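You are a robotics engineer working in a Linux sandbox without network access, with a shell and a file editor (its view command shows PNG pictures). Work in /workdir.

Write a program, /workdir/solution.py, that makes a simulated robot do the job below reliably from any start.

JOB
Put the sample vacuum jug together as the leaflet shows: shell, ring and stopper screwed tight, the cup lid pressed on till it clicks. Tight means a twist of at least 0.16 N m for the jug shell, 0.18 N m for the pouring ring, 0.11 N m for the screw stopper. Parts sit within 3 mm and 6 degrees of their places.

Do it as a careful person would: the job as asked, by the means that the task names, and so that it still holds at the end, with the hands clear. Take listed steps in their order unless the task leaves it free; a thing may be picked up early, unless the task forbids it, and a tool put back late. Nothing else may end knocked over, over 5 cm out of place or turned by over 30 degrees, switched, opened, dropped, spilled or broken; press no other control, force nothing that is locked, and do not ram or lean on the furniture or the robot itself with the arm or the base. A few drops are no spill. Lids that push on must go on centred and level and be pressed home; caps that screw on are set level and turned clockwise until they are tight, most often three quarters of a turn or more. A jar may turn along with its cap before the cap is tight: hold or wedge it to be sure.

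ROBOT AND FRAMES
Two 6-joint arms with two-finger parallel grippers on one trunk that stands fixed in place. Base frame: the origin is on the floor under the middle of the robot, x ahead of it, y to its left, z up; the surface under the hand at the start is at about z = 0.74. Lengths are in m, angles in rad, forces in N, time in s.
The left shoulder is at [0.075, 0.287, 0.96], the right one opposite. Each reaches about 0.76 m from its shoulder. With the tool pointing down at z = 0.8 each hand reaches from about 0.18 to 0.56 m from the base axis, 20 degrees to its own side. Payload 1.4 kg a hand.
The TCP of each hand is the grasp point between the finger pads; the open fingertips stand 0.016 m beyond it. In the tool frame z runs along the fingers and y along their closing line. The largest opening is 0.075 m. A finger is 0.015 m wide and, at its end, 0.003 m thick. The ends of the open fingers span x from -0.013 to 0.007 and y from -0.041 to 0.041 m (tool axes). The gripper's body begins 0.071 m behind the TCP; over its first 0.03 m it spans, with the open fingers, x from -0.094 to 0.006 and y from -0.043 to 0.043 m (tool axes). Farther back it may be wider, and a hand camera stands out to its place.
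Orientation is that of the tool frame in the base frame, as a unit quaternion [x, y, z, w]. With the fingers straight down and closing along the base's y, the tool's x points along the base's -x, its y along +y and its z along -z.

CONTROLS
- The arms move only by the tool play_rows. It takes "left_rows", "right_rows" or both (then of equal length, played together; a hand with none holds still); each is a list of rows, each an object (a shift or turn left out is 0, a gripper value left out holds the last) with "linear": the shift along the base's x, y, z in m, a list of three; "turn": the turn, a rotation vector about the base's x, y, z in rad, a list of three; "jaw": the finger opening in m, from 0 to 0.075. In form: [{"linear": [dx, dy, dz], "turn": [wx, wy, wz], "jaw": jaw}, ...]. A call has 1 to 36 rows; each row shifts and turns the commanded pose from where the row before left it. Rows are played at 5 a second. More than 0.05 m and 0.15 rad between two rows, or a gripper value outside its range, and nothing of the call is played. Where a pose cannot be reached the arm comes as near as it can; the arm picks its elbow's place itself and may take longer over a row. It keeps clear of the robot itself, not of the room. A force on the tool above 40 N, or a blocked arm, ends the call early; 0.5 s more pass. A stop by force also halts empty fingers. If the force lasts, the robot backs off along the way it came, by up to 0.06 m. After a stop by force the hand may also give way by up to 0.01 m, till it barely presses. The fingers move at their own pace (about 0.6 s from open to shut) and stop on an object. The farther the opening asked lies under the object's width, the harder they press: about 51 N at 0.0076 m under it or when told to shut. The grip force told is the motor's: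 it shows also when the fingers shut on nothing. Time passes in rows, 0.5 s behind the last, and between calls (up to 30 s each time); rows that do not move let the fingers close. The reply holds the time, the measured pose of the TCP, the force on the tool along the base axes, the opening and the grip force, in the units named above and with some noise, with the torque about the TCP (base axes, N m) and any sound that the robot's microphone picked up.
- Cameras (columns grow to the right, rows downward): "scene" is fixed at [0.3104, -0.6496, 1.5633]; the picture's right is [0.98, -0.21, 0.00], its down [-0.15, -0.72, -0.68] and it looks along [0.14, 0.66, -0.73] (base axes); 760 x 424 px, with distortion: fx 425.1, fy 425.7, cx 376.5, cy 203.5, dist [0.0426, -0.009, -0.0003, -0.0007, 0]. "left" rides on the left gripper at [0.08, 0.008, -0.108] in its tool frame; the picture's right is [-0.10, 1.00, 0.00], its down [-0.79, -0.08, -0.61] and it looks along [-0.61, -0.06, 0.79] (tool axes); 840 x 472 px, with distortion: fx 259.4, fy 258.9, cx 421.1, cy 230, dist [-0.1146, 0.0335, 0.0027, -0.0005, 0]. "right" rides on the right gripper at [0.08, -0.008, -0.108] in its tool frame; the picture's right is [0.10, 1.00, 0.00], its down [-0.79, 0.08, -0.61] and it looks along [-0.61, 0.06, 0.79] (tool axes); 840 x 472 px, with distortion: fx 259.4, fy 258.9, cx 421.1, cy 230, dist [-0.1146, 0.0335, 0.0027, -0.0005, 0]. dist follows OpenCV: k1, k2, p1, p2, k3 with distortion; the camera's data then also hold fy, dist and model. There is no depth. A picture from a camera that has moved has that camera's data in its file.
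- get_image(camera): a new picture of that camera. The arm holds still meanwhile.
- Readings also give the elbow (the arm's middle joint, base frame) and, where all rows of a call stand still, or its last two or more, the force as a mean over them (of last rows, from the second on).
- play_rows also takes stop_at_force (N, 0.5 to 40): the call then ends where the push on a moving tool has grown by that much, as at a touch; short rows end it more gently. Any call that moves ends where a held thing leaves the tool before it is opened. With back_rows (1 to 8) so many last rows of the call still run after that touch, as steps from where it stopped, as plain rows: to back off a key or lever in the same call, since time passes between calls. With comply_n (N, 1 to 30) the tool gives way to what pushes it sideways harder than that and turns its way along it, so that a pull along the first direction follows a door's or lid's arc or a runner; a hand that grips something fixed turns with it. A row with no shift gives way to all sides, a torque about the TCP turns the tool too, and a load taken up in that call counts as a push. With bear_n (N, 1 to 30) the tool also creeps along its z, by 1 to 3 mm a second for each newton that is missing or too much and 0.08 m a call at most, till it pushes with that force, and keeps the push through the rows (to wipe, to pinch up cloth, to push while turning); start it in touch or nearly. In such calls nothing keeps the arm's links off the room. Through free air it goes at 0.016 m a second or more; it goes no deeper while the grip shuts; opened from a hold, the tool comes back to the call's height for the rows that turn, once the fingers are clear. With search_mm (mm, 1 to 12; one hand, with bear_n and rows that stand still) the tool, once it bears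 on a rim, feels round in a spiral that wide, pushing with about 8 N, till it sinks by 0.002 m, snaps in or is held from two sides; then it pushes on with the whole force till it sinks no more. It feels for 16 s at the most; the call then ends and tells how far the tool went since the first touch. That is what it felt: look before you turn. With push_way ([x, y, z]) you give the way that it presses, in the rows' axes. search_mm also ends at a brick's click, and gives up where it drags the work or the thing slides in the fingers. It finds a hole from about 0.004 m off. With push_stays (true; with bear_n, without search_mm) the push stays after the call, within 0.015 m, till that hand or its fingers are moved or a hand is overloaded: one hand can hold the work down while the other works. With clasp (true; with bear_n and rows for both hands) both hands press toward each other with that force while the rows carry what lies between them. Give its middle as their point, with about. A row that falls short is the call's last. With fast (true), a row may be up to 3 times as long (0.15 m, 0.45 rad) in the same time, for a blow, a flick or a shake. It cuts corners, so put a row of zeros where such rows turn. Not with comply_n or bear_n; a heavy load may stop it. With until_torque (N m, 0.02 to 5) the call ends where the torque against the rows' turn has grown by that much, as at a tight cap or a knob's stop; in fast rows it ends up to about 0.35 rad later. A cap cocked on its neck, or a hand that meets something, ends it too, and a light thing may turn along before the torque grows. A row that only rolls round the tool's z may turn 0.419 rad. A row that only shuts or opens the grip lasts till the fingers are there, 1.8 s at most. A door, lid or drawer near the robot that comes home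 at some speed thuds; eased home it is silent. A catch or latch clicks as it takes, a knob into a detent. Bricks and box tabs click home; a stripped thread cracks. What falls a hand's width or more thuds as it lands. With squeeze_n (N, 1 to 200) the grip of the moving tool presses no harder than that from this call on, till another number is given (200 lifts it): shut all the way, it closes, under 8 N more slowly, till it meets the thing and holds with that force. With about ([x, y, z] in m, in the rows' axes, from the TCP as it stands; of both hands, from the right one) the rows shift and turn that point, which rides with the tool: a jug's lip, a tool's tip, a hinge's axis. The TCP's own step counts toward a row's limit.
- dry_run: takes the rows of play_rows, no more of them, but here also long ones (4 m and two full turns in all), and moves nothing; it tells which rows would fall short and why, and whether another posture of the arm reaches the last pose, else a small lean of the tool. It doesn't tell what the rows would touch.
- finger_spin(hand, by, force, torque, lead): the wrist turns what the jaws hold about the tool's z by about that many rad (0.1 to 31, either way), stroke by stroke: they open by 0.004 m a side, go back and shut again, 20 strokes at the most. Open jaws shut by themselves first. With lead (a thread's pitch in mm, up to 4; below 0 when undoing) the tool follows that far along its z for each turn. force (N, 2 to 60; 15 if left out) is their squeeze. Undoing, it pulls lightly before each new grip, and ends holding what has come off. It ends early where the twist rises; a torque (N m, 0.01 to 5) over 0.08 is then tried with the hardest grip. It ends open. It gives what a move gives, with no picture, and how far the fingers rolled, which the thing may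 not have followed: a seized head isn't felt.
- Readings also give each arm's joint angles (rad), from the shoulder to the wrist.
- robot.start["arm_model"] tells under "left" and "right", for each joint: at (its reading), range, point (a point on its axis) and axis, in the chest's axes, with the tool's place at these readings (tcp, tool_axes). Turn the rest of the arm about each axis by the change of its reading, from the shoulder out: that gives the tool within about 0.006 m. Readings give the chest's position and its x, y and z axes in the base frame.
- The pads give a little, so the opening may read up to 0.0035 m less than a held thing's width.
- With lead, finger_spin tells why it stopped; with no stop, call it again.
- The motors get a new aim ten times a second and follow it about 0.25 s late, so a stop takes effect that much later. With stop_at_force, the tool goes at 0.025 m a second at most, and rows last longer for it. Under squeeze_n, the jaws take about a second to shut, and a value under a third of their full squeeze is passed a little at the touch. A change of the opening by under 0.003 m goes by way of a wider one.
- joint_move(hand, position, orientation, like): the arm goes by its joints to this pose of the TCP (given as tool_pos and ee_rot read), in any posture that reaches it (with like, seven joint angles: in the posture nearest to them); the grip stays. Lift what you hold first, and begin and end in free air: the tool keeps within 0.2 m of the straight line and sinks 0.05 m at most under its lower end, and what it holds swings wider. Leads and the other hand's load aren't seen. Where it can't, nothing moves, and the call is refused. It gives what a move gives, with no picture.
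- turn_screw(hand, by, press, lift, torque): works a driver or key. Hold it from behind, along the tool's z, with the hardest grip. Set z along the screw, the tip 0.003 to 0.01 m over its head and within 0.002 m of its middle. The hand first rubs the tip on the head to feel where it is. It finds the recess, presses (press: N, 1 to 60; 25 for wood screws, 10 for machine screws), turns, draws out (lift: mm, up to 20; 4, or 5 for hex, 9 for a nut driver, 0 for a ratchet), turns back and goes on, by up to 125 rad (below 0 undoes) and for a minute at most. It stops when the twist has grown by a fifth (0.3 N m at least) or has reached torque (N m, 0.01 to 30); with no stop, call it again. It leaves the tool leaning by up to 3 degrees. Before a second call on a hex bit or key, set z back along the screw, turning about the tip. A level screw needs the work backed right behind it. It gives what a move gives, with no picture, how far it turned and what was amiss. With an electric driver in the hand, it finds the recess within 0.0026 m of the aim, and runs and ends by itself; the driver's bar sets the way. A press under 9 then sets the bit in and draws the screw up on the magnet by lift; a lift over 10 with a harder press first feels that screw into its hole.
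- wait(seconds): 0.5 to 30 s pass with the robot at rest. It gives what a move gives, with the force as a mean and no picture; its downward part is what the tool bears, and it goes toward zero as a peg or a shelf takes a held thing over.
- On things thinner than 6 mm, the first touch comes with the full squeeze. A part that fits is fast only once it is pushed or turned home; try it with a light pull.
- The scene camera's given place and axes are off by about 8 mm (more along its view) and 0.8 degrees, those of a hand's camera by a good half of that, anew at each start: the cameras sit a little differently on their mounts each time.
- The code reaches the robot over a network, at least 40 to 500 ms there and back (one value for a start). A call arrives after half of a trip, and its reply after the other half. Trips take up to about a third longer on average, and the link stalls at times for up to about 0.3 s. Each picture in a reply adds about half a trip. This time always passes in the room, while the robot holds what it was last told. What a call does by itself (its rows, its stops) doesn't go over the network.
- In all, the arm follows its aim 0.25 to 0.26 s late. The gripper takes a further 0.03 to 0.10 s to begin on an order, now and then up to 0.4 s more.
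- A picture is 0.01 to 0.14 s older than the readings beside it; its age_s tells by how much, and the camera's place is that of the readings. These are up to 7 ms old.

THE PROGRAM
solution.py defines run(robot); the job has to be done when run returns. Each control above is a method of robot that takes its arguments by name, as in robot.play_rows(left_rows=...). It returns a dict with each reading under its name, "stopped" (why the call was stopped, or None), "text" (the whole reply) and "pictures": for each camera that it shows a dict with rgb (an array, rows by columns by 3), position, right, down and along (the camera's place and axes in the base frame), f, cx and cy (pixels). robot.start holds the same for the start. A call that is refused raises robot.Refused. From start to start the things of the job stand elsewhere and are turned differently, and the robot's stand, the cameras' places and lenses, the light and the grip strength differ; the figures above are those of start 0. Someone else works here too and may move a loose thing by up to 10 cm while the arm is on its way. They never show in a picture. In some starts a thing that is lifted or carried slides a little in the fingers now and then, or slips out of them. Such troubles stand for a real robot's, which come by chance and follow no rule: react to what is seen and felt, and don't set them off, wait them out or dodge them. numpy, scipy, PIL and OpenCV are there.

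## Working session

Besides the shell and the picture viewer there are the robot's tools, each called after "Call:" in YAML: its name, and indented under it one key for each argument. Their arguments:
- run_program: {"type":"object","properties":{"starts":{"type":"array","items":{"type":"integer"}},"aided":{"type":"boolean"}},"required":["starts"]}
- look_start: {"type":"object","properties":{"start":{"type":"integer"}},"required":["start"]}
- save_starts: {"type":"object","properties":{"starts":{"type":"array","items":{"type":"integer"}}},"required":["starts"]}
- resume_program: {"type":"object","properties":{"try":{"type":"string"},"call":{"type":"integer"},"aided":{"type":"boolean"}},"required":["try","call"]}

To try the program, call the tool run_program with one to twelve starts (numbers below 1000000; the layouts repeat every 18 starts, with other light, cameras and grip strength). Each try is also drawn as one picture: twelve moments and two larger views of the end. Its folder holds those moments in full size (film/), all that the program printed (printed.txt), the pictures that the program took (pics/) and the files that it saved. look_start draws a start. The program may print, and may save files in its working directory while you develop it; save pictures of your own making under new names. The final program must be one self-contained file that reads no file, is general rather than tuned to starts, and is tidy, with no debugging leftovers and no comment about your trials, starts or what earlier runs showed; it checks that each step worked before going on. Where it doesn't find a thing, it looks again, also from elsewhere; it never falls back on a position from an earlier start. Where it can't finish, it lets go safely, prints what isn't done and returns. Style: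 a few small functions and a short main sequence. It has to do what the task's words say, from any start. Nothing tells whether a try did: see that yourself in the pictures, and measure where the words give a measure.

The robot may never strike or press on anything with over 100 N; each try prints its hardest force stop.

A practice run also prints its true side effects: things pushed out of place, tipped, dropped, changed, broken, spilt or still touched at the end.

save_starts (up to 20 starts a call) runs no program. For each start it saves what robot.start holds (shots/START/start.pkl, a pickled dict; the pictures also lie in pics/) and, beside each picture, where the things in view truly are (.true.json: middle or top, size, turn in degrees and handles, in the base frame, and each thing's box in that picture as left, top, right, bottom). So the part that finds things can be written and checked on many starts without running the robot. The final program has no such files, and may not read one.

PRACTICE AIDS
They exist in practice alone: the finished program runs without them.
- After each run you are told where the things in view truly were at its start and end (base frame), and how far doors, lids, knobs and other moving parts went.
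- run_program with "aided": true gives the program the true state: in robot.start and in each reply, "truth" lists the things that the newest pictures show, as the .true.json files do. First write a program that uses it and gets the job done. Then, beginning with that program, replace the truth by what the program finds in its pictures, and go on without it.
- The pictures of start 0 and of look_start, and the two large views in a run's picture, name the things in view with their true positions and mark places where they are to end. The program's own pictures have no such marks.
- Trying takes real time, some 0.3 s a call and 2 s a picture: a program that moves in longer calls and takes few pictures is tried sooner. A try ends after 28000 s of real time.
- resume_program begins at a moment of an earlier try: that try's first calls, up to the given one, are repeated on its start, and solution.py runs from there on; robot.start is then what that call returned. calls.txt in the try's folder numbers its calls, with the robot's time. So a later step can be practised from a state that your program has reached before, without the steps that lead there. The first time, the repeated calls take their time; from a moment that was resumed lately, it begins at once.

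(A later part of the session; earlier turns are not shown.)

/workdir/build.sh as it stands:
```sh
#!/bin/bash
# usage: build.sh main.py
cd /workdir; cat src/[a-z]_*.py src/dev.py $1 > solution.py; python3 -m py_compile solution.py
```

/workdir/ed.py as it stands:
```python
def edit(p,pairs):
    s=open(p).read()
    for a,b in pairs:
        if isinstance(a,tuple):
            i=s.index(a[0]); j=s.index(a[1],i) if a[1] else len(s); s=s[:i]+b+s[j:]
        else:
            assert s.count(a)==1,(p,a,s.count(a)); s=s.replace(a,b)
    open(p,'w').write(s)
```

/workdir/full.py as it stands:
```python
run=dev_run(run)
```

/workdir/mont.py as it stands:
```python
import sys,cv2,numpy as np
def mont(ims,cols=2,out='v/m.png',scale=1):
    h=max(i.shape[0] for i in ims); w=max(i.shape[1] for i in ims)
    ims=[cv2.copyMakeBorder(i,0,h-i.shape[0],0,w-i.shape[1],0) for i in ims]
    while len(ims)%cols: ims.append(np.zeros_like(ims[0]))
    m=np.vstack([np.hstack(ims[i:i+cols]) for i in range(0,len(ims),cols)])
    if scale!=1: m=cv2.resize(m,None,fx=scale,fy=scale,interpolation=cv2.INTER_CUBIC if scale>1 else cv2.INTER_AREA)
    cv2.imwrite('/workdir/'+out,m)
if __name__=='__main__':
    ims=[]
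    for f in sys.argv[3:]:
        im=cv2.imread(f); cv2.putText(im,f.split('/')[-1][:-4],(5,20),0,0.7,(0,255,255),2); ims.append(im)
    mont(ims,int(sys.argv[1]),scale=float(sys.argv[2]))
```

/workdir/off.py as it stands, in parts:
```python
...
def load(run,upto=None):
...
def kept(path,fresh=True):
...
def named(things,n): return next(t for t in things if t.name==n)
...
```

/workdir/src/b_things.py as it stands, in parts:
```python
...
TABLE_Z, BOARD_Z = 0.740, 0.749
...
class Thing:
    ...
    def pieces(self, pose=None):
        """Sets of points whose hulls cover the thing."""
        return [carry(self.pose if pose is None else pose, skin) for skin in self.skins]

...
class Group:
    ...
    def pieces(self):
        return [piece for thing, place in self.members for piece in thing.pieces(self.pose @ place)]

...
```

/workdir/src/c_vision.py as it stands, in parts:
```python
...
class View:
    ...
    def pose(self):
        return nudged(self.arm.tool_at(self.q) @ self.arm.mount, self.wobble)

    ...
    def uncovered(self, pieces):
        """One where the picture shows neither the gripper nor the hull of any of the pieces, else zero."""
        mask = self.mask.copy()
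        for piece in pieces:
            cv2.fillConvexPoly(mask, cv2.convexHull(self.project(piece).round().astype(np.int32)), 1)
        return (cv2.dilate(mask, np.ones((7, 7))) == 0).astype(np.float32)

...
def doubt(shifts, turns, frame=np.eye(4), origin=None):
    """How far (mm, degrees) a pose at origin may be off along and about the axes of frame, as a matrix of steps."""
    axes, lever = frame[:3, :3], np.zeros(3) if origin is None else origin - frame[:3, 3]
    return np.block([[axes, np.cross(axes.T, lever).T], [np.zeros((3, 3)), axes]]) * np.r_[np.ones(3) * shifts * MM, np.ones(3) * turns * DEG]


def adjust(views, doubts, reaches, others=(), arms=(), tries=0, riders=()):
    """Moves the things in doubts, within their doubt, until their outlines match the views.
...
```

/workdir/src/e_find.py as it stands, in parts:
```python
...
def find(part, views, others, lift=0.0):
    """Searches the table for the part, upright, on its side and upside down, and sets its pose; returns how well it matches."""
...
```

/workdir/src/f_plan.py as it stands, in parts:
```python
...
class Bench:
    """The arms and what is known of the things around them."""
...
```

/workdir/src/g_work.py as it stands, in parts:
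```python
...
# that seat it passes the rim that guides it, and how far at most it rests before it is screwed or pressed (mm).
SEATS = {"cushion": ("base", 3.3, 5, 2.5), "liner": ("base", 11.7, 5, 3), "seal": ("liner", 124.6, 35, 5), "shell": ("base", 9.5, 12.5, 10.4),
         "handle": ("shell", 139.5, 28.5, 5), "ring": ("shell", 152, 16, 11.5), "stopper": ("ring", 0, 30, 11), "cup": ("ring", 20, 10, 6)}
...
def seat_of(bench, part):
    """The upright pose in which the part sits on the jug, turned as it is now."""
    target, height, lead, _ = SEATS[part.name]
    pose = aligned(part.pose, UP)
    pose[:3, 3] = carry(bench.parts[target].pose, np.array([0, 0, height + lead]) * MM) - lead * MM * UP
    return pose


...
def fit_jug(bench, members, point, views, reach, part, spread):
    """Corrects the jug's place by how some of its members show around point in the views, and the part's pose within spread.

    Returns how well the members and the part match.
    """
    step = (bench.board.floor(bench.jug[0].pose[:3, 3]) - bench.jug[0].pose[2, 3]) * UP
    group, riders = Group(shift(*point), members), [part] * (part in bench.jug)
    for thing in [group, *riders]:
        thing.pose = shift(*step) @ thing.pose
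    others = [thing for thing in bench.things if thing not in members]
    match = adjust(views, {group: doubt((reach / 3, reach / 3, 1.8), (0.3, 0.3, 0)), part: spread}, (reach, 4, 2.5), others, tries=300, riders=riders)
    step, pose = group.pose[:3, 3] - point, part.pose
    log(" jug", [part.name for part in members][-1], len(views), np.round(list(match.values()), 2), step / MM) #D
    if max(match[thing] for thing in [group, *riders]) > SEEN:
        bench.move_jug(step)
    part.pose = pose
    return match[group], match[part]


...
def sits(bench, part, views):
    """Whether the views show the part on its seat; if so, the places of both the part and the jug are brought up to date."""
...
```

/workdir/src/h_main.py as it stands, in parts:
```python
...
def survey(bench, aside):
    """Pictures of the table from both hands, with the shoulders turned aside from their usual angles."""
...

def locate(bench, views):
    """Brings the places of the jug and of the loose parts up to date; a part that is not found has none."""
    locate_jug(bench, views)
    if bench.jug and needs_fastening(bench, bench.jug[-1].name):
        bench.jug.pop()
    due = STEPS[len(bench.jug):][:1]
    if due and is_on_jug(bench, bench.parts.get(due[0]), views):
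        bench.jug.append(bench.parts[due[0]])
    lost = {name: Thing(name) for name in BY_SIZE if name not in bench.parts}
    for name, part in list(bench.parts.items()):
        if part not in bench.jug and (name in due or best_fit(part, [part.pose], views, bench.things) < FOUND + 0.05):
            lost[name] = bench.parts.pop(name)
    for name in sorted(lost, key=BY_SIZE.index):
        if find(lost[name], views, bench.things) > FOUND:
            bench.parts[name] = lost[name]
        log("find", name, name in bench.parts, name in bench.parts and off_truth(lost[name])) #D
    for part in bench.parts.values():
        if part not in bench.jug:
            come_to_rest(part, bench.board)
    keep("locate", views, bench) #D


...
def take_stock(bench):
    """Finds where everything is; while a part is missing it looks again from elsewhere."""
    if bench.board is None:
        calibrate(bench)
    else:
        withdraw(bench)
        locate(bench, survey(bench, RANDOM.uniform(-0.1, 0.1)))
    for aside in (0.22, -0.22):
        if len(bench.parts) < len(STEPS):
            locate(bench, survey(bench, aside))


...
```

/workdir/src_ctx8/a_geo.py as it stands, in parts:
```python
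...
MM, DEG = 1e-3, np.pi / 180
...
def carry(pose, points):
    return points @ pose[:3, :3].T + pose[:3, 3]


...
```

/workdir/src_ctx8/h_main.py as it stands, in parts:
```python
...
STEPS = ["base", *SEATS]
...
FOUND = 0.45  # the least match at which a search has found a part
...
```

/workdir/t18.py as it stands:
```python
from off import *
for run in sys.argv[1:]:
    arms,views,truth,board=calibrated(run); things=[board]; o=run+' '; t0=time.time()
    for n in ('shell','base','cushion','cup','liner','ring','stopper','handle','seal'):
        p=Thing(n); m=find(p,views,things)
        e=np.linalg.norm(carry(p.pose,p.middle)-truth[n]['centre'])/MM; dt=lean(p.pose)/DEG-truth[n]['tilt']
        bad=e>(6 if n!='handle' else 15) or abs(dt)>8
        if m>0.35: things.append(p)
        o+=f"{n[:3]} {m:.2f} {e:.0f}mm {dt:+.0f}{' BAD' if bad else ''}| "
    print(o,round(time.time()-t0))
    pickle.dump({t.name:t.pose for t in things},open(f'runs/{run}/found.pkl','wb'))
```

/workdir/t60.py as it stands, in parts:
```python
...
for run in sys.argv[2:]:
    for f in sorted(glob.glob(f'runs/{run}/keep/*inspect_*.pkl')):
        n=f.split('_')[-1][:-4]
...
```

```bash
cd /workdir; python3 - <<'E'
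from ed import edit
edit('src/g_work.py',[('"shell": ("base", 9.5, 12.5, 10.4)','"shell": ("base", 9.5, 12.5, 9.4)')])
E
cat > t70.py <<'E'
# offline: sits() on kept inspect views
from off import *
keep=lambda *a:None; off_truth=lambda p:''
NOM={'cushion':0.747,'liner':0.8315,'seal':0.882,'shell':0.834,'handle':0.851,'ring':0.917,'stopper':0.925,'cup':0.939}
res=collections.defaultdict(list)
for run in sys.argv[1:]:
    for f in sorted(glob.glob(f'runs/{run}/keep/*inspect_*.pkl')):
        n=f.split('_')[-1][:-4]
        views,things,truth=kept(f); part=named(things,n)
        b=Bench.__new__(Bench); b.board=things[0]; b.parts={t.name:t for t in things[1:]}; b.jug=[named(things,x) for x in STEPS[:STEPS.index(n)+1]]; b.fastened=[]
        th=truth[n]['centre'][2]-NOM[n]-(truth['base']['centre'][2]-0.751 if 'base' in truth else 0)*0
        last=(part.pose-seat_of(b,part))[2,3]
        ok=sits(b,part,views); h=(part.pose-seat_of(b,part))[2,3]
        e=(carry(part.pose,part.middle)-truth[n]['centre'])/MM
        res[n].append(np.r_[(h-th)/MM,e,(b.jug[0].pose[2,3]-TABLE_Z)/MM])
        if not ok or abs(h-th)>2.5*MM: print(f[5:-4],len(views),ok,'last %.1f est %.1f true %.1f'%(last/MM,h/MM,th/MM),e.round(1))
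np.set_printoptions(precision=1)
for n,r in res.items(): r=np.array(r); print(n,len(r),'mean',r.mean(0),'sd',r.std(0),'max',np.abs(r).max(0))
E
export OMP_NUM_THREADS=1; (python3 t70.py 017_start60 017_start66 017_start71 017_start70 > /tmp/a.txt 2>&1 &  python3 t70.py 017_start59 017_start69 016_start40 016_start48 > /tmp/b.txt 2>&1; wait); cat /tmp/a.txt /tmp/b.txt
```

```text
Traceback (most recent call last):
  File "/workdir/t70.py", line 13, in <module>
    ok=sits(b,part,views); h=(part.pose-seat_of(b,part))[2,3]
  File "/workdir/src/g_work.py", line 287, in sits
    keep("inspect_" + part.name, views, bench) #D
    ^^^^
NameError: name 'keep' is not defined
Traceback (most recent call last):
  File "/workdir/t70.py", line 13, in <module>
    ok=sits(b,part,views); h=(part.pose-seat_of(b,part))[2,3]
  File "/workdir/src/g_work.py", line 287, in sits
    keep("inspect_" + part.name, views, bench) #D
    ^^^^
NameError: name 'keep' is not defined
```

```bash
cd /workdir; echo "keep=checkpoint=lambda *a:None; off_truth=true_gap=lambda p:''" >> off.py; export OMP_NUM_THREADS=1; time (python3 t70.py 017_start60 017_start66 017_start71 017_start70 > /tmp/a.txt 2>&1 &  python3 t70.py 017_start59 017_start69 016_start40 016_start48 > /tmp/b.txt 2>&1; wait); cat /tmp/a.txt /tmp/b.txt
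```

```text
017_start60/keep/099_inspect_cushion 1 True last 0.7 est 0.0 true 3.0 [0.1 0.4 0.4]
017_start60/keep/320_inspect_shell 1 True last 4.3 est 6.7 true 4.0 [1.2 1.2 1.1]
017_start60/keep/619_inspect_ring 1 True last 5.6 est 3.7 true 0.0 [-0.6  1.7  0.8]
017_start66/keep/162_inspect_cushion 1 True last 0.6 est 0.0 true 3.0 [-0.5  0.5  0.8]
017_start66/keep/544_inspect_shell 1 True last 6.3 est 8.9 true 6.0 [-2.3 -1.4  0.6]
017_start66/keep/640_inspect_shell 2 False last 6.4 est 6.4 true 0.0 [-2.2  0.4  2. ]
017_start71/keep/099_inspect_cushion 1 True last 0.6 est 0.0 true 3.0 [-0.  -0.3  0.9]
017_start71/keep/253_inspect_shell 1 True last 12.2 est 9.3 true 6.0 [-1.2 -0.9  1.4]
017_start71/keep/259_inspect_shell 2 False last 12.2 est 12.2 true 6.0 [-1.3  0.9  1.6]
017_start70/keep/104_inspect_cushion 1 True last 0.5 est 0.0 true 3.0 [-0.2  0.2  2. ]
017_start70/keep/535_inspect_shell 1 True last 6.4 est 2.8 true 0.0 [-3.  -0.2  1.5]
017_start70/keep/649_inspect_ring 1 True last 6.8 est 11.9 true 6.0 [-2.9  0.3  1.1]
017_start70/keep/687_inspect_ring 1 True last 6.7 est 7.2 true 4.0 [-1.8 -0.6  1.8]
017_start70/keep/771_inspect_ring 1 True last 6.0 est 3.8 true 0.0 [-1.3 -0.2  1.6]
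017_start70/keep/815_inspect_ring 1 True last 2.5 est 2.6 true 0.0 [-1.  -0.5  1.3]
017_start70/keep/851_inspect_ring 1 True last 2.5 est 3.2 true 0.0 [-1.3 -1.1  1.4]
cushion 4 mean [-3.  -0.2  0.2  1.   1.2] sd [0.  0.2 0.3 0.6 0.6] max [3.  0.5 0.5 2.  2.2]
liner 4 mean [-0.1 -0.3 -0.8  0.2  0.2] sd [0.4 0.5 0.7 0.5 0.4] max [0.5 1.  1.8 0.8 0.8]
seal 4 mean [-0.9 -0.1  0.8 -1.4 -0.9] sd [0.1 0.8 0.8 0.7 0.6] max [1.  1.2 1.7 2.3 1.9]
shell 22 mean [ 2.1 -1.3 -0.6  1.  -0.7] sd [1.6 1.6 1.1 0.6 1.4] max [6.4 3.1 2.9 2.  4.2]
handle 2 mean [-0.3  3.  -0.1 -0.7 -0.4] sd [0.7 1.1 2.5 0.7 0.1] max [1.  4.1 2.6 1.5 0.4]
ring 19 mean [ 1.8 -1.6 -0.   1.  -0.3] sd [1.5 0.6 0.7 0.6 1.5] max [5.9 2.9 1.7 1.8 4.3]
stopper 7 mean [ 1.  -0.7  1.1  0.4 -0.1] sd [0.4 0.3 0.3 0.4 0.4] max [1.5 1.3 1.6 1.  0.9]
cup 3 mean [ 0.1 -1.3  1.5 -0.1  0.3] sd [0.5 0.2 0.4 0.6 0.4] max [0.7 1.6 2.1 0.8 0.6]
017_start59/keep/099_inspect_cushion 1 True last 0.2 est 0.0 true 3.0 [0.  1.  0.6]
017_start59/keep/268_inspect_shell 1 True last 5.5 est 10.5 true 6.0 [-1.8  2.8  0.9]
017_start59/keep/364_inspect_shell 1 True last 6.2 est 3.0 true 0.0 [-1.6 -0.   1.3]
017_start59/keep/370_inspect_shell 2 False last 6.2 est 6.2 true 0.0 [-1.8 -0.2  1.7]
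017_start59/keep/408_inspect_shell 1 True last 6.3 est 3.8 true 0.0 [-0.8  0.3  1.5]
017_start59/keep/412_inspect_shell 1 True last 5.6 est 2.8 true 0.0 [-1.7 -0.5  1.2]
017_start59/keep/433_inspect_shell 1 True last 5.4 est 2.9 true 0.0 [-1.   0.6  1.3]
017_start59/keep/439_inspect_shell 2 False last 5.4 est 5.4 true 0.0 [-1.1  0.3  1.7]
017_start59/keep/656_inspect_ring 1 True last 4.9 est 8.9 true 6.0 [-1.8 -0.5  0.8]
017_start59/keep/664_inspect_ring 1 True last 5.3 est 8.7 true 6.0 [-1.4 -0.1  0.9]
017_start59/keep/775_inspect_ring 1 True last 4.9 est 3.2 true 0.0 [-1.1  0.8  1.1]
017_start59/keep/780_inspect_ring 2 False last 4.9 est 4.9 true 0.0 [-1.2  0.9  1.4]
017_start59/keep/841_inspect_ring 1 True last 4.0 est 3.1 true 0.0 [-1.7 -0.3  1. ]
017_start69/keep/100_inspect_cushion 1 True last 0.0 est 0.0 true 3.0 [-1.6 -0.6  0.9]
017_start69/keep/273_inspect_shell 1 True last 7.9 est 8.8 true 6.0 [-0.4  0.6  0.5]
017_start69/keep/309_inspect_shell 1 True last 8.0 est 7.1 true 4.0 [ 0.  -1.2  0.5]
017_start69/keep/374_inspect_shell 2 False last 6.9 est 6.9 true 0.0 [-0.8  0.4  1.2]
017_start69/keep/474_inspect_shell 2 False last 5.5 est 5.5 true 0.0 [0.1 1.1 1.8]
017_start69/keep/569_inspect_shell 1 True last 4.0 est 2.7 true 0.0 [-0.1 -0.7  0.9]
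016_start40/keep/122_inspect_cushion 1 True last -1.8 est 0.0 true 3.0 [0.8 0.7 0.3]
016_start40/keep/383_inspect_shell 1 True last 7.9 est 9.6 true 6.0 [ 1.9 -0.4  1. ]
016_start40/keep/481_inspect_shell 1 True last 1.8 est 2.7 true 0.0 [ 0.7 -0.   0.7]
016_start40/keep/572_inspect_ring 1 True last 7.1 est 3.4 true 6.0 [-2.2  0.6 -0.3]
016_start40/keep/575_inspect_ring 1 True last 6.1 est 0.7 true 6.0 [-2.  -0.2 -1.4]
016_start48/keep/131_inspect_cushion 1 True last -1.0 est 0.0 true 3.0 [-1.2 -1.5  0.7]
cushion 4 mean [-3.  -0.5 -0.1  0.6  0.8] sd [0.  1.  1.  0.2 0.2] max [3.  1.6 1.5 0.9 1.1]
liner 4 mean [-0.5  0.4  0.1  0.1  0.4] sd [0.  1.3 1.2 0.3 0.3] max [0.5 2.6 1.6 0.6 0.9]
seal 4 mean [-0.9  0.3  0.2 -1.1 -0.4] sd [0.1 0.4 0.6 0.1 0.3] max [1.  0.9 0.9 1.2 0.9]
shell 40 mean [ 2.3 -0.7 -0.3  0.8 -1.1] sd [1.6 1.3 1.  0.4 1.4] max [6.9 2.6 2.8 1.8 5.3]
handle 3 mean [-0.4 -1.2 -0.8 -0.3  0.1] sd [0.5 2.1 1.3 0.6 0.7] max [1.  4.1 2.1 1.  1. ]
ring 25 mean [ 0.9 -1.1  0.3  0.3 -0. ] sd [2.1 0.7 0.8 0.6 1.6] max [5.3 2.2 2.1 1.4 4.4]
stopper 14 mean [ 0.6 -1.5 -0.2  0.  -0.1] sd [0.9 1.3 0.5 0.8 0.7] max [2.2 3.2 1.4 1.4 1.2]
cup 11 mean [ 0.9 -1.6 -0.3 -0.2 -0.5] sd [0.7 1.3 0.5 0.6 0.7] max [2.2 3.1 1.  1.3 2.4]
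real	0m29.211s
user	0m46.975s
sys	0m0.517s
```

```bash
cd /workdir; python3 - <<'E'
from ed import edit
edit('src/g_work.py',[('''    match = adjust(views, {group: doubt((reach / 3, reach / 3, 1.8), (0.3, 0.3, 0)), part: spread}, (reach, 4, 2.5), others, tries=300, riders=riders)
''','''    doubts = {group: doubt((reach / 3, reach / 3, 0.2 if riders else 1.8), (0.3, 0.3, 0)), part: spread}
    match = adjust(views, doubts, (reach, 4, 2.5), others, tries=300, riders=riders)
''')])
edit('t70.py',[("'cushion':0.747","'cushion':0.750")])
E
export OMP_NUM_THREADS=1; time (python3 t70.py 017_start60 017_start66 017_start71 017_start70 > /tmp/a.txt 2>&1 &  python3 t70.py 017_start59 017_start69 016_start40 016_start48 > /tmp/b.txt 2>&1; wait); cat /tmp/a.txt /tmp/b.txt
```

```text
017_start66/keep/640_inspect_shell 2 False last 6.4 est 6.4 true 0.0 [-2.2  0.4  2. ]
017_start71/keep/259_inspect_shell 2 False last 12.2 est 12.2 true 6.0 [-1.3  0.9  1.6]
017_start70/keep/687_inspect_ring 1 True last 6.7 est 6.6 true 4.0 [-1.8 -0.8  2.1]
cushion 4 mean [ 0.  -0.1  0.1 -0.   0.2] sd [0.  0.2 0.3 0.1 0.1] max [0.  0.5 0.5 0.1 0.3]
liner 4 mean [-0.1 -0.3 -0.8  0.1  0. ] sd [0.4 0.6 0.8 0.4 0. ] max [0.5 0.9 1.9 0.7 0. ]
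seal 4 mean [-0.9 -0.3  0.6 -0.5 -0.1] sd [0.1 0.8 0.9 0.2 0. ] max [1.  1.  1.6 0.7 0.1]
shell 22 mean [ 1.9 -1.4 -0.8  1.1 -0.4] sd [1.5 1.6 1.  0.6 1.2] max [6.4 4.1 2.4 2.1 4.2]
handle 2 mean [-0.3  3.1 -0.3 -0.4 -0. ] sd [0.7 1.1 2.6 0.6 0. ] max [1.  4.1 2.9 1.1 0. ]
ring 19 mean [ 1.4 -1.5 -0.1  0.9  0. ] sd [0.5 0.5 0.7 0.5 0.1] max [2.6 2.8 1.4 2.1 0.1]
stopper 7 mean [ 1.1 -0.7  1.1  0.6 -0. ] sd [0.4 0.4 0.3 0.4 0. ] max [1.7 1.3 1.5 1.2 0.1]
cup 3 mean [ 0.4 -1.3  1.4 -0.1  0. ] sd [0.5 0.3 0.4 0.5 0. ] max [1.1 1.7 1.9 0.6 0. ]
017_start59/keep/370_inspect_shell 2 False last 6.2 est 6.2 true 0.0 [-1.8 -0.2  1.7]
017_start59/keep/439_inspect_shell 2 False last 5.4 est 5.4 true 0.0 [-1.1  0.3  1.7]
017_start59/keep/780_inspect_ring 2 False last 4.9 est 4.9 true 0.0 [-1.2  0.9  1.4]
017_start69/keep/374_inspect_shell 2 False last 6.9 est 6.9 true 0.0 [-0.8  0.4  1.2]
017_start69/keep/474_inspect_shell 2 False last 5.5 est 5.5 true 0.0 [0.1 1.1 1.8]
cushion 4 mean [ 0.  -0.5 -0.1 -0.1  0.1] sd [0. 1. 1. 0. 0.] max [0.  1.6 1.5 0.1 0.2]
liner 4 mean [-0.5  0.4  0.1 -0.3  0. ] sd [0.  1.3 1.3 0.  0. ] max [0.5 2.7 1.6 0.3 0. ]
seal 4 mean [-1.   0.2  0.3 -0.7 -0. ] sd [0.1 0.3 0.6 0.1 0. ] max [1.  0.7 1.  0.8 0.1]
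shell 40 mean [ 1.7 -0.8 -0.4  0.9 -0.4] sd [1.5 1.3 1.  0.5 1.2] max [6.9 2.9 2.6 1.8 5.3]
handle 3 mean [-0.4 -1.2 -0.8 -0.4  0. ] sd [0.5 2.1 1.3 0.5 0.1] max [1.  4.1 2.1 1.  0.2]
ring 25 mean [ 1.  -1.1  0.3  0.4 -0.1] sd [1.1 0.8 0.8 0.7 0.6] max [4.9 2.5 2.  1.6 3.1]
stopper 14 mean [ 0.5 -1.5 -0.2 -0.1 -0. ] sd [0.8 1.3 0.5 0.8 0.1] max [1.8 3.3 1.3 1.4 0.1]
cup 11 mean [ 0.7 -1.7 -0.2  0.1 -0. ] sd [0.5 1.2 0.6 0.5 0.1] max [1.5 3.  1.1 0.8 0.2]
real	0m29.633s
user	0m48.771s
sys	0m0.353s
```

```bash
cd /workdir; sed -e 's/^        last=.*/        if len(views)<2: continue\n        print("   wob",[(v.wobble[:3]\/MM).round(1) for v in views])\n        for v in views: v.wobble=np.zeros(6); v.doubt=WOBBLE*float(os.environ["K"])\n&/' -e 's/if not ok or abs(h-th)>2.5\*MM:/if 1:/' t70.py > t71.py; export OMP_NUM_THREADS=1; (K=5 python3 t71.py 017_start{60,66,71,70,59,69} > /tmp/a.txt 2>&1 &  K=2 python3 t71.py 017_start{60,66,71,70,59,69} > /tmp/b.txt 2>&1; wait); cat /tmp/a.txt; grep -v wob /tmp/b.txt
```

```text
   wob [array([-0.1,  1.3,  0.3]), array([ 0.7, -0.4,  0.1])]
017_start60/keep/626_inspect_ring 2 True last 5.6 est 1.4 true 0.0 [-1.4  0.9  0.9]
   wob [array([0., 0., 0.]), array([0., 0., 0.])]
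017_start66/keep/640_inspect_shell 2 False last 6.4 est 6.4 true 0.0 [-2.2  0.4  2. ]
   wob [array([0., 0., 0.]), array([0., 0., 0.])]
017_start71/keep/259_inspect_shell 2 False last 12.2 est 12.2 true 6.0 [-1.3  0.9  1.6]
   wob [array([-0.9,  1.2,  2.4]), array([-1. ,  1.1,  1.7])]
017_start70/keep/541_inspect_shell 2 True last 6.4 est 0.4 true 0.0 [-1.8 -0.2  0. ]
   wob [array([0.3, 0. , 0.9]), array([0., 0., 0.])]
017_start70/keep/777_inspect_ring 2 True last 6.0 est 1.2 true 0.0 [-1.1 -0.5  0.7]
   wob [array([0., 0., 0.]), array([0., 0., 0.])]
017_start59/keep/370_inspect_shell 2 False last 6.2 est 6.2 true 0.0 [-1.8 -0.2  1.7]
   wob [array([0., 0., 0.]), array([0., 0., 0.])]
017_start59/keep/439_inspect_shell 2 False last 5.4 est 5.4 true 0.0 [-1.1  0.3  1.7]
   wob [array([0., 0., 0.]), array([0., 0., 0.])]
017_start59/keep/780_inspect_ring 2 False last 4.9 est 4.9 true 0.0 [-1.2  0.9  1.4]
   wob [array([0., 0., 0.]), array([0., 0., 0.])]
017_start69/keep/374_inspect_shell 2 False last 6.9 est 6.9 true 0.0 [-0.8  0.4  1.2]
   wob [array([0., 0., 0.]), array([0., 0., 0.])]
017_start69/keep/474_inspect_shell 2 False last 5.5 est 5.5 true 0.0 [0.1 1.1 1.8]
ring 3 mean [ 2.5 -1.2  0.4  1.  -1. ] sd [1.7 0.1 0.7 0.3 1.4] max [4.9 1.4 0.9 1.4 3.1]
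shell 7 mean [ 5.3 -1.3  0.4  1.4 -3.5] sd [2.1 0.7 0.4 0.6 1.5] max [6.9 2.2 1.1 2.  5.3]
017_start60/keep/626_inspect_ring 2 True last 5.6 est 1.2 true 0.0 [-1.4  0.7  0.6]
017_start66/keep/640_inspect_shell 2 False last 6.4 est 6.4 true 0.0 [-2.2  0.4  2. ]
017_start71/keep/259_inspect_shell 2 False last 12.2 est 12.2 true 6.0 [-1.3  0.9  1.6]
017_start70/keep/541_inspect_shell 2 True last 6.4 est 0.0 true 0.0 [-1.6 -0.5 -0.4]
017_start70/keep/777_inspect_ring 2 True last 6.0 est 1.2 true 0.0 [-1.   0.   0.7]
017_start59/keep/370_inspect_shell 2 False last 6.2 est 6.2 true 0.0 [-1.8 -0.2  1.7]
017_start59/keep/439_inspect_shell 2 False last 5.4 est 5.4 true 0.0 [-1.1  0.3  1.7]
017_start59/keep/780_inspect_ring 2 False last 4.9 est 4.9 true 0.0 [-1.2  0.9  1.4]
017_start69/keep/374_inspect_shell 2 False last 6.9 est 6.9 true 0.0 [-0.8  0.4  1.2]
017_start69/keep/474_inspect_shell 2 False last 5.5 est 5.5 true 0.0 [0.1 1.1 1.8]
ring 3 mean [ 2.5 -1.2  0.5  0.9 -1.1] sd [1.7 0.1 0.4 0.3 1.4] max [4.9 1.4 0.9 1.4 3.1]
shell 7 mean [ 5.2 -1.2  0.3  1.4 -3.5] sd [2.2 0.7 0.5 0.8 1.5] max [6.9 2.2 1.1 2.  5.3]
```

```bash
cd /workdir; export OMP_NUM_THREADS=1; (/usr/bin/time -f "%M kB" python3 t18.py 017_start55 017_start64 017_start54 016_start47 > /tmp/a.txt 2>&1 &  /usr/bin/time -f "%M kB" python3 t18.py 017_start57 017_start71 017_start66 017_start70 > /tmp/b.txt 2>&1; wait); cat /tmp/a.txt /tmp/b.txt; cat t62.py
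```

```text
bash: line 231: /usr/bin/time: No such file or directory
bash: line 231: /usr/bin/time: No such file or directory
from off import *
# relay for the lying liner
for run in sys.argv[1:]:
    b,truth=ck(f'runs/{run}/ck_trouble1.pkl'); p=b.parts['liner']; goals=spun(seat_of(b,p)); h=headroom(b,p)
    for i in range(3):
        t=time.time(); way=b.plan(p,p.pose,goals,h)
        tilt=lambda g:(g.arm.name,round(np.arccos(-g.grip[2,2])/DEG*np.sign(-g.grip[0,2])))
        print(run,'direct',way.cost,way.grasp and tilt(way.grasp),round(time.time()-t))
        if way.cost<=3.5: break
        stops=resting_poses(b,p,p.pose)
        onward=functools.cache(lambda index:1+b.plan(p,stops[index],goals,h,(400,),6).cost)
        relay=b.plan(p,p.pose,stops,limit=way.cost,onward=onward)
        print('  relay',relay.cost,relay.grasp and (tilt(relay.grasp),carry(relay.goal,p.middle),relay.goal[:3,2]),round(time.time()-t))
        if not relay.grasp: break
        p.pose=raised(relay.goal,-4*MM)
```

```bash
cd /workdir; echo 'import resource; print("peak MB",resource.getrusage(0).ru_maxrss//1024)' >> t18.py; export OMP_NUM_THREADS=1; (python3 t18.py 017_start55 017_start64 017_start54 016_start47 > /tmp/a.txt 2>&1 &  python3 t18.py 017_start57 017_start71 017_start66 017_start70 > /tmp/b.txt 2>&1; wait); cat /tmp/a.txt /tmp/b.txt
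```

```text
017_start55 she 0.57 2mm +0| bas 0.51 2mm +0| cus 0.70 1mm +1| cup 0.85 1mm +0| lin 0.54 0mm +1| rin 0.66 1mm +0| sto 0.77 2mm +1| han 0.63 4mm +1| sea 0.74 1mm +1|  58
017_start64 she 0.61 2mm +0| bas 0.52 2mm +0| cus 0.65 2mm +0| cup 0.90 1mm +1| lin 0.55 0mm +1| rin 0.62 1mm -0| sto 0.70 2mm +1| han 0.69 1mm -0| sea 0.76 1mm +0|  55
017_start54 she 0.66 2mm +0| bas 0.60 2mm +0| cus 0.70 2mm +1| cup 0.91 1mm +1| lin 0.61 1mm +1| rin 0.65 2mm +1| sto 0.78 3mm +1| han 0.72 3mm +0| sea 0.82 1mm +1|  48
016_start47 she 0.63 2mm +1| bas 0.63 2mm +0| cus 0.69 1mm +1| cup 0.89 2mm +0| lin 0.56 2mm +1| rin 0.58 3mm +1| sto 0.74 2mm +2| han 0.71 1mm +0| sea 0.84 1mm +0|  43
peak MB 417
017_start57 she 0.60 1mm +1| bas 0.57 2mm +1| cus 0.63 2mm -1| cup 0.90 1mm +0| lin 0.49 1mm +1| rin 0.56 3mm +1| sto 0.79 2mm +1| han 0.73 1mm -0| sea 0.77 2mm +1|  55
017_start71 she 0.63 2mm +0| bas 0.61 3mm +1| cus 0.71 2mm -1| cup 0.92 3mm +0| lin 0.58 1mm +0| rin 0.80 3mm +1| sto 0.79 1mm +2| han 0.76 1mm +0| sea 0.79 2mm +0|  51
017_start66 she 0.62 2mm +0| bas 0.59 4mm +1| cus 0.64 2mm -0| cup 0.90 3mm +1| lin 0.42 2mm -1| rin 0.60 2mm +1| sto 0.77 2mm +1| han 0.69 3mm +0| sea 0.85 2mm +1|  55
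017_start70 she 0.65 3mm +0| bas 0.62 4mm +0| cus 0.58 2mm +1| cup 0.89 3mm +0| lin 0.55 1mm -1| rin 0.61 2mm +0| sto 0.72 2mm +1| han 0.77 1mm +1| sea 0.77 1mm +0|  46
peak MB 268
```

```bash
cd /workdir; python3 - <<'E'
from ed import edit
edit('src/c_vision.py',[('''        """One where the picture shows neither the gripper nor the hull of any of the pieces, else zero."""''','''        """Where the picture shows neither the gripper nor the hull of any of the pieces."""'''),
('''        return (cv2.dilate(mask, np.ones((7, 7))) == 0).astype(np.float32)''','''        return cv2.dilate(mask, np.ones((7, 7))) == 0''')])
edit('src/h_main.py',[('def locate(bench, views):','def locate(bench, views, least=FOUND):'),
('''if find(lost[name], views, bench.things) > FOUND:''','''if find(lost[name], views, bench.things) > least:'''),
('''    for aside in (0.22, -0.22):
        if len(bench.parts) < len(STEPS):
            locate(bench, survey(bench, aside))''','''    for aside, least in ((0.22, FOUND - 0.05), (-0.22, FOUND - 0.1)):
        if len(bench.parts) < len(STEPS):
            locate(bench, survey(bench, aside), least)''')])
edit('t62.py',[('ck_trouble1','ck_cushion_on')])
E
export OMP_NUM_THREADS=1; (python3 t62.py 017_start70 > /tmp/a.txt 2>&1 &  python3 t62.py 017_start66 016_start42 > /tmp/b.txt 2>&1; wait); cat /tmp/a.txt /tmp/b.txt
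```

```text
017_start70 direct inf None 49
  relay 17.137526325699323 (('left', -94), array([0.3  , 0.34 , 0.784]), array([ 0.018, -1.   , -0.   ])) 89
017_start70 direct 1.1290002945340307 ('left', 41) 0
017_start66 direct 4.306719490375413 ('left', 74) 4
  relay 4.306719490375413 None 14
016_start42 direct inf None 45
  relay 11.20964021002593 (('left', -101), array([0.3  , 0.46 , 0.783]), array([ 0.463, -0.887,  0.   ])) 90
016_start42 direct 1.2201295268709267 ('left', 38) 0
```

```bash
cd /workdir; ls shots | tr '\n' ' '; python3 - <<'E'
import json,glob
N={'rubber cushion':'cus','silvered glass liner':'lin','neck seal':'sea','jug handle':'han','jug shell':'she','pouring ring':'rin','screw stopper':'sto','cup lid':'cup','jug base':'bas','grey work board':'brd'}
for s in range(18):
    t={}
    for f in glob.glob(f'shots/{s}/pics/*.true.json'):
        d=json.load(open(f))
        for x in (d if isinstance(d,list) else d.get('things',[])):
            if x['name'] in N: t[N[x['name']]]=x
    print(s,' '.join(f"{k}({t[k]['centre'][0]:.2f},{t[k]['centre'][1]:+.2f}{' T%d'%t[k]['tilt'] if t[k].get('tilt',0)>5 else ''})" for k in ('bas','lin','she','han','rin','sto','cup') if k in t))
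E
```

```text
0 1 10 11 12 13 14 15 16 17 2 3 4 5 6 7 8 9 0 bas(0.51,-0.08) lin(0.60,+0.07) she(0.53,+0.28) han(0.68,-0.24 T92) rin(0.46,-0.23) sto(0.58,-0.38) cup(0.30,-0.12)
1 bas(0.56,+0.02) lin(0.64,+0.18) she(0.55,+0.43) han(0.73,+0.05 T90) rin(0.36,-0.12) sto(0.38,-0.22) cup(0.40,-0.30)
2 bas(0.51,-0.08) lin(0.58,+0.17) she(0.40,+0.38 T6) han(0.60,-0.31 T44) rin(0.37,-0.34 T10) sto(0.50,-0.20) cup(0.55,-0.41)
3 bas(0.51,-0.03) lin(0.54,+0.32) she(0.36,+0.34 T7) han(0.52,-0.34 T44) rin(0.63,-0.07) sto(0.22,-0.27) cup(0.30,-0.20)
4 bas(0.51,-0.08) lin(0.63,-0.11) she(0.36,+0.29 T7) han(0.67,-0.30 T46) rin(0.57,-0.44) sto(0.34,-0.13) cup(0.37,-0.48 T11)
5 bas(0.51,+0.22) lin(0.57,+0.40) she(0.45,+0.69 T8) han(0.68,+0.08 T92) rin(0.29,+0.21) sto(0.49,-0.01) cup(0.51,-0.19)
6 bas(0.51,-0.08) lin(0.27,+0.27 T91) she(0.53,+0.33) han(0.60,-0.42 T44) rin(0.32,-0.25) sto(0.47,-0.34) cup(0.45,-0.24)
7 bas(0.56,+0.27) lin(0.60,+0.38) she(0.47,+0.64) han(0.63,-0.09 T44) rin(0.36,+0.33) sto(0.38,+0.20) cup(0.48,+0.07)
8 bas(0.56,+0.02) lin(0.52,+0.19) she(0.47,+0.47 T7) han(0.71,-0.20 T93) rin(0.57,-0.34) sto(0.39,-0.14) cup(0.34,-0.30)
9 bas(0.56,+0.17) lin(0.32,+0.35) she(0.58,+0.58) han(0.57,-0.20 T44) rin(0.52,+0.02) sto(0.39,+0.22) cup(0.45,-0.18)
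10 bas(0.51,-0.08) lin(0.46,+0.23) she(0.40,+0.38 T6) han(0.53,-0.42 T44) rin(0.37,-0.14 T11) sto(0.65,-0.20) cup(0.28,-0.35)
11 bas(0.56,+0.27) lin(0.59,+0.47) she(0.57,+0.61) han(0.39,+0.19 T145) rin(0.64,+0.17) sto(0.32,+0.21) cup(0.54,-0.14)
12 bas(0.51,+0.02) lin(0.49,+0.60 T91) she(0.58,+0.28) han(0.64,-0.16 T90) rin(0.42,-0.25) sto(0.46,-0.38) cup(0.56,-0.31)
13 bas(0.51,-0.08) lin(0.57,+0.09) she(0.41,+0.34 T9) han(0.66,-0.21 T44) rin(0.58,-0.43) sto(0.47,-0.38) cup(0.28,-0.18)
14 bas(0.51,-0.03) lin(0.55,+0.12) she(0.53,+0.34) han(0.43,-0.35 T44) rin(0.64,-0.22) sto(0.58,-0.37) cup(0.24,-0.26)
15 bas(0.51,-0.08) lin(0.58,+0.04) she(0.54,+0.26) han(0.53,-0.42 T44) rin(0.33,-0.37) sto(0.29,-0.13) cup(0.38,-0.46 T15)
16 bas(0.51,+0.22) lin(0.24,+0.25 T91) she(0.56,+0.41) han(0.58,-0.03 T44) rin(0.41,-0.10) sto(0.43,-0.20) cup(0.64,+0.07)
17 bas(0.51,+0.02) lin(0.40,+0.24) she(0.52,+0.43) han(0.62,-0.27 T44) rin(0.27,-0.25) sto(0.61,-0.05) cup(0.47,-0.33)
```

```bash
cd /workdir; ./build.sh full.py; export OMP_NUM_THREADS=1; (python3 smoke.py 016_start40 123 3 cushion_on; python3 smoke.py 016_start40 860 3 stopper_fast) 2>&1 | cut -c1-200
```

```text
EXC
230
solution.Trouble: the shell does not come tight


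EXC
73
solution.Trouble: the cup does not click
```

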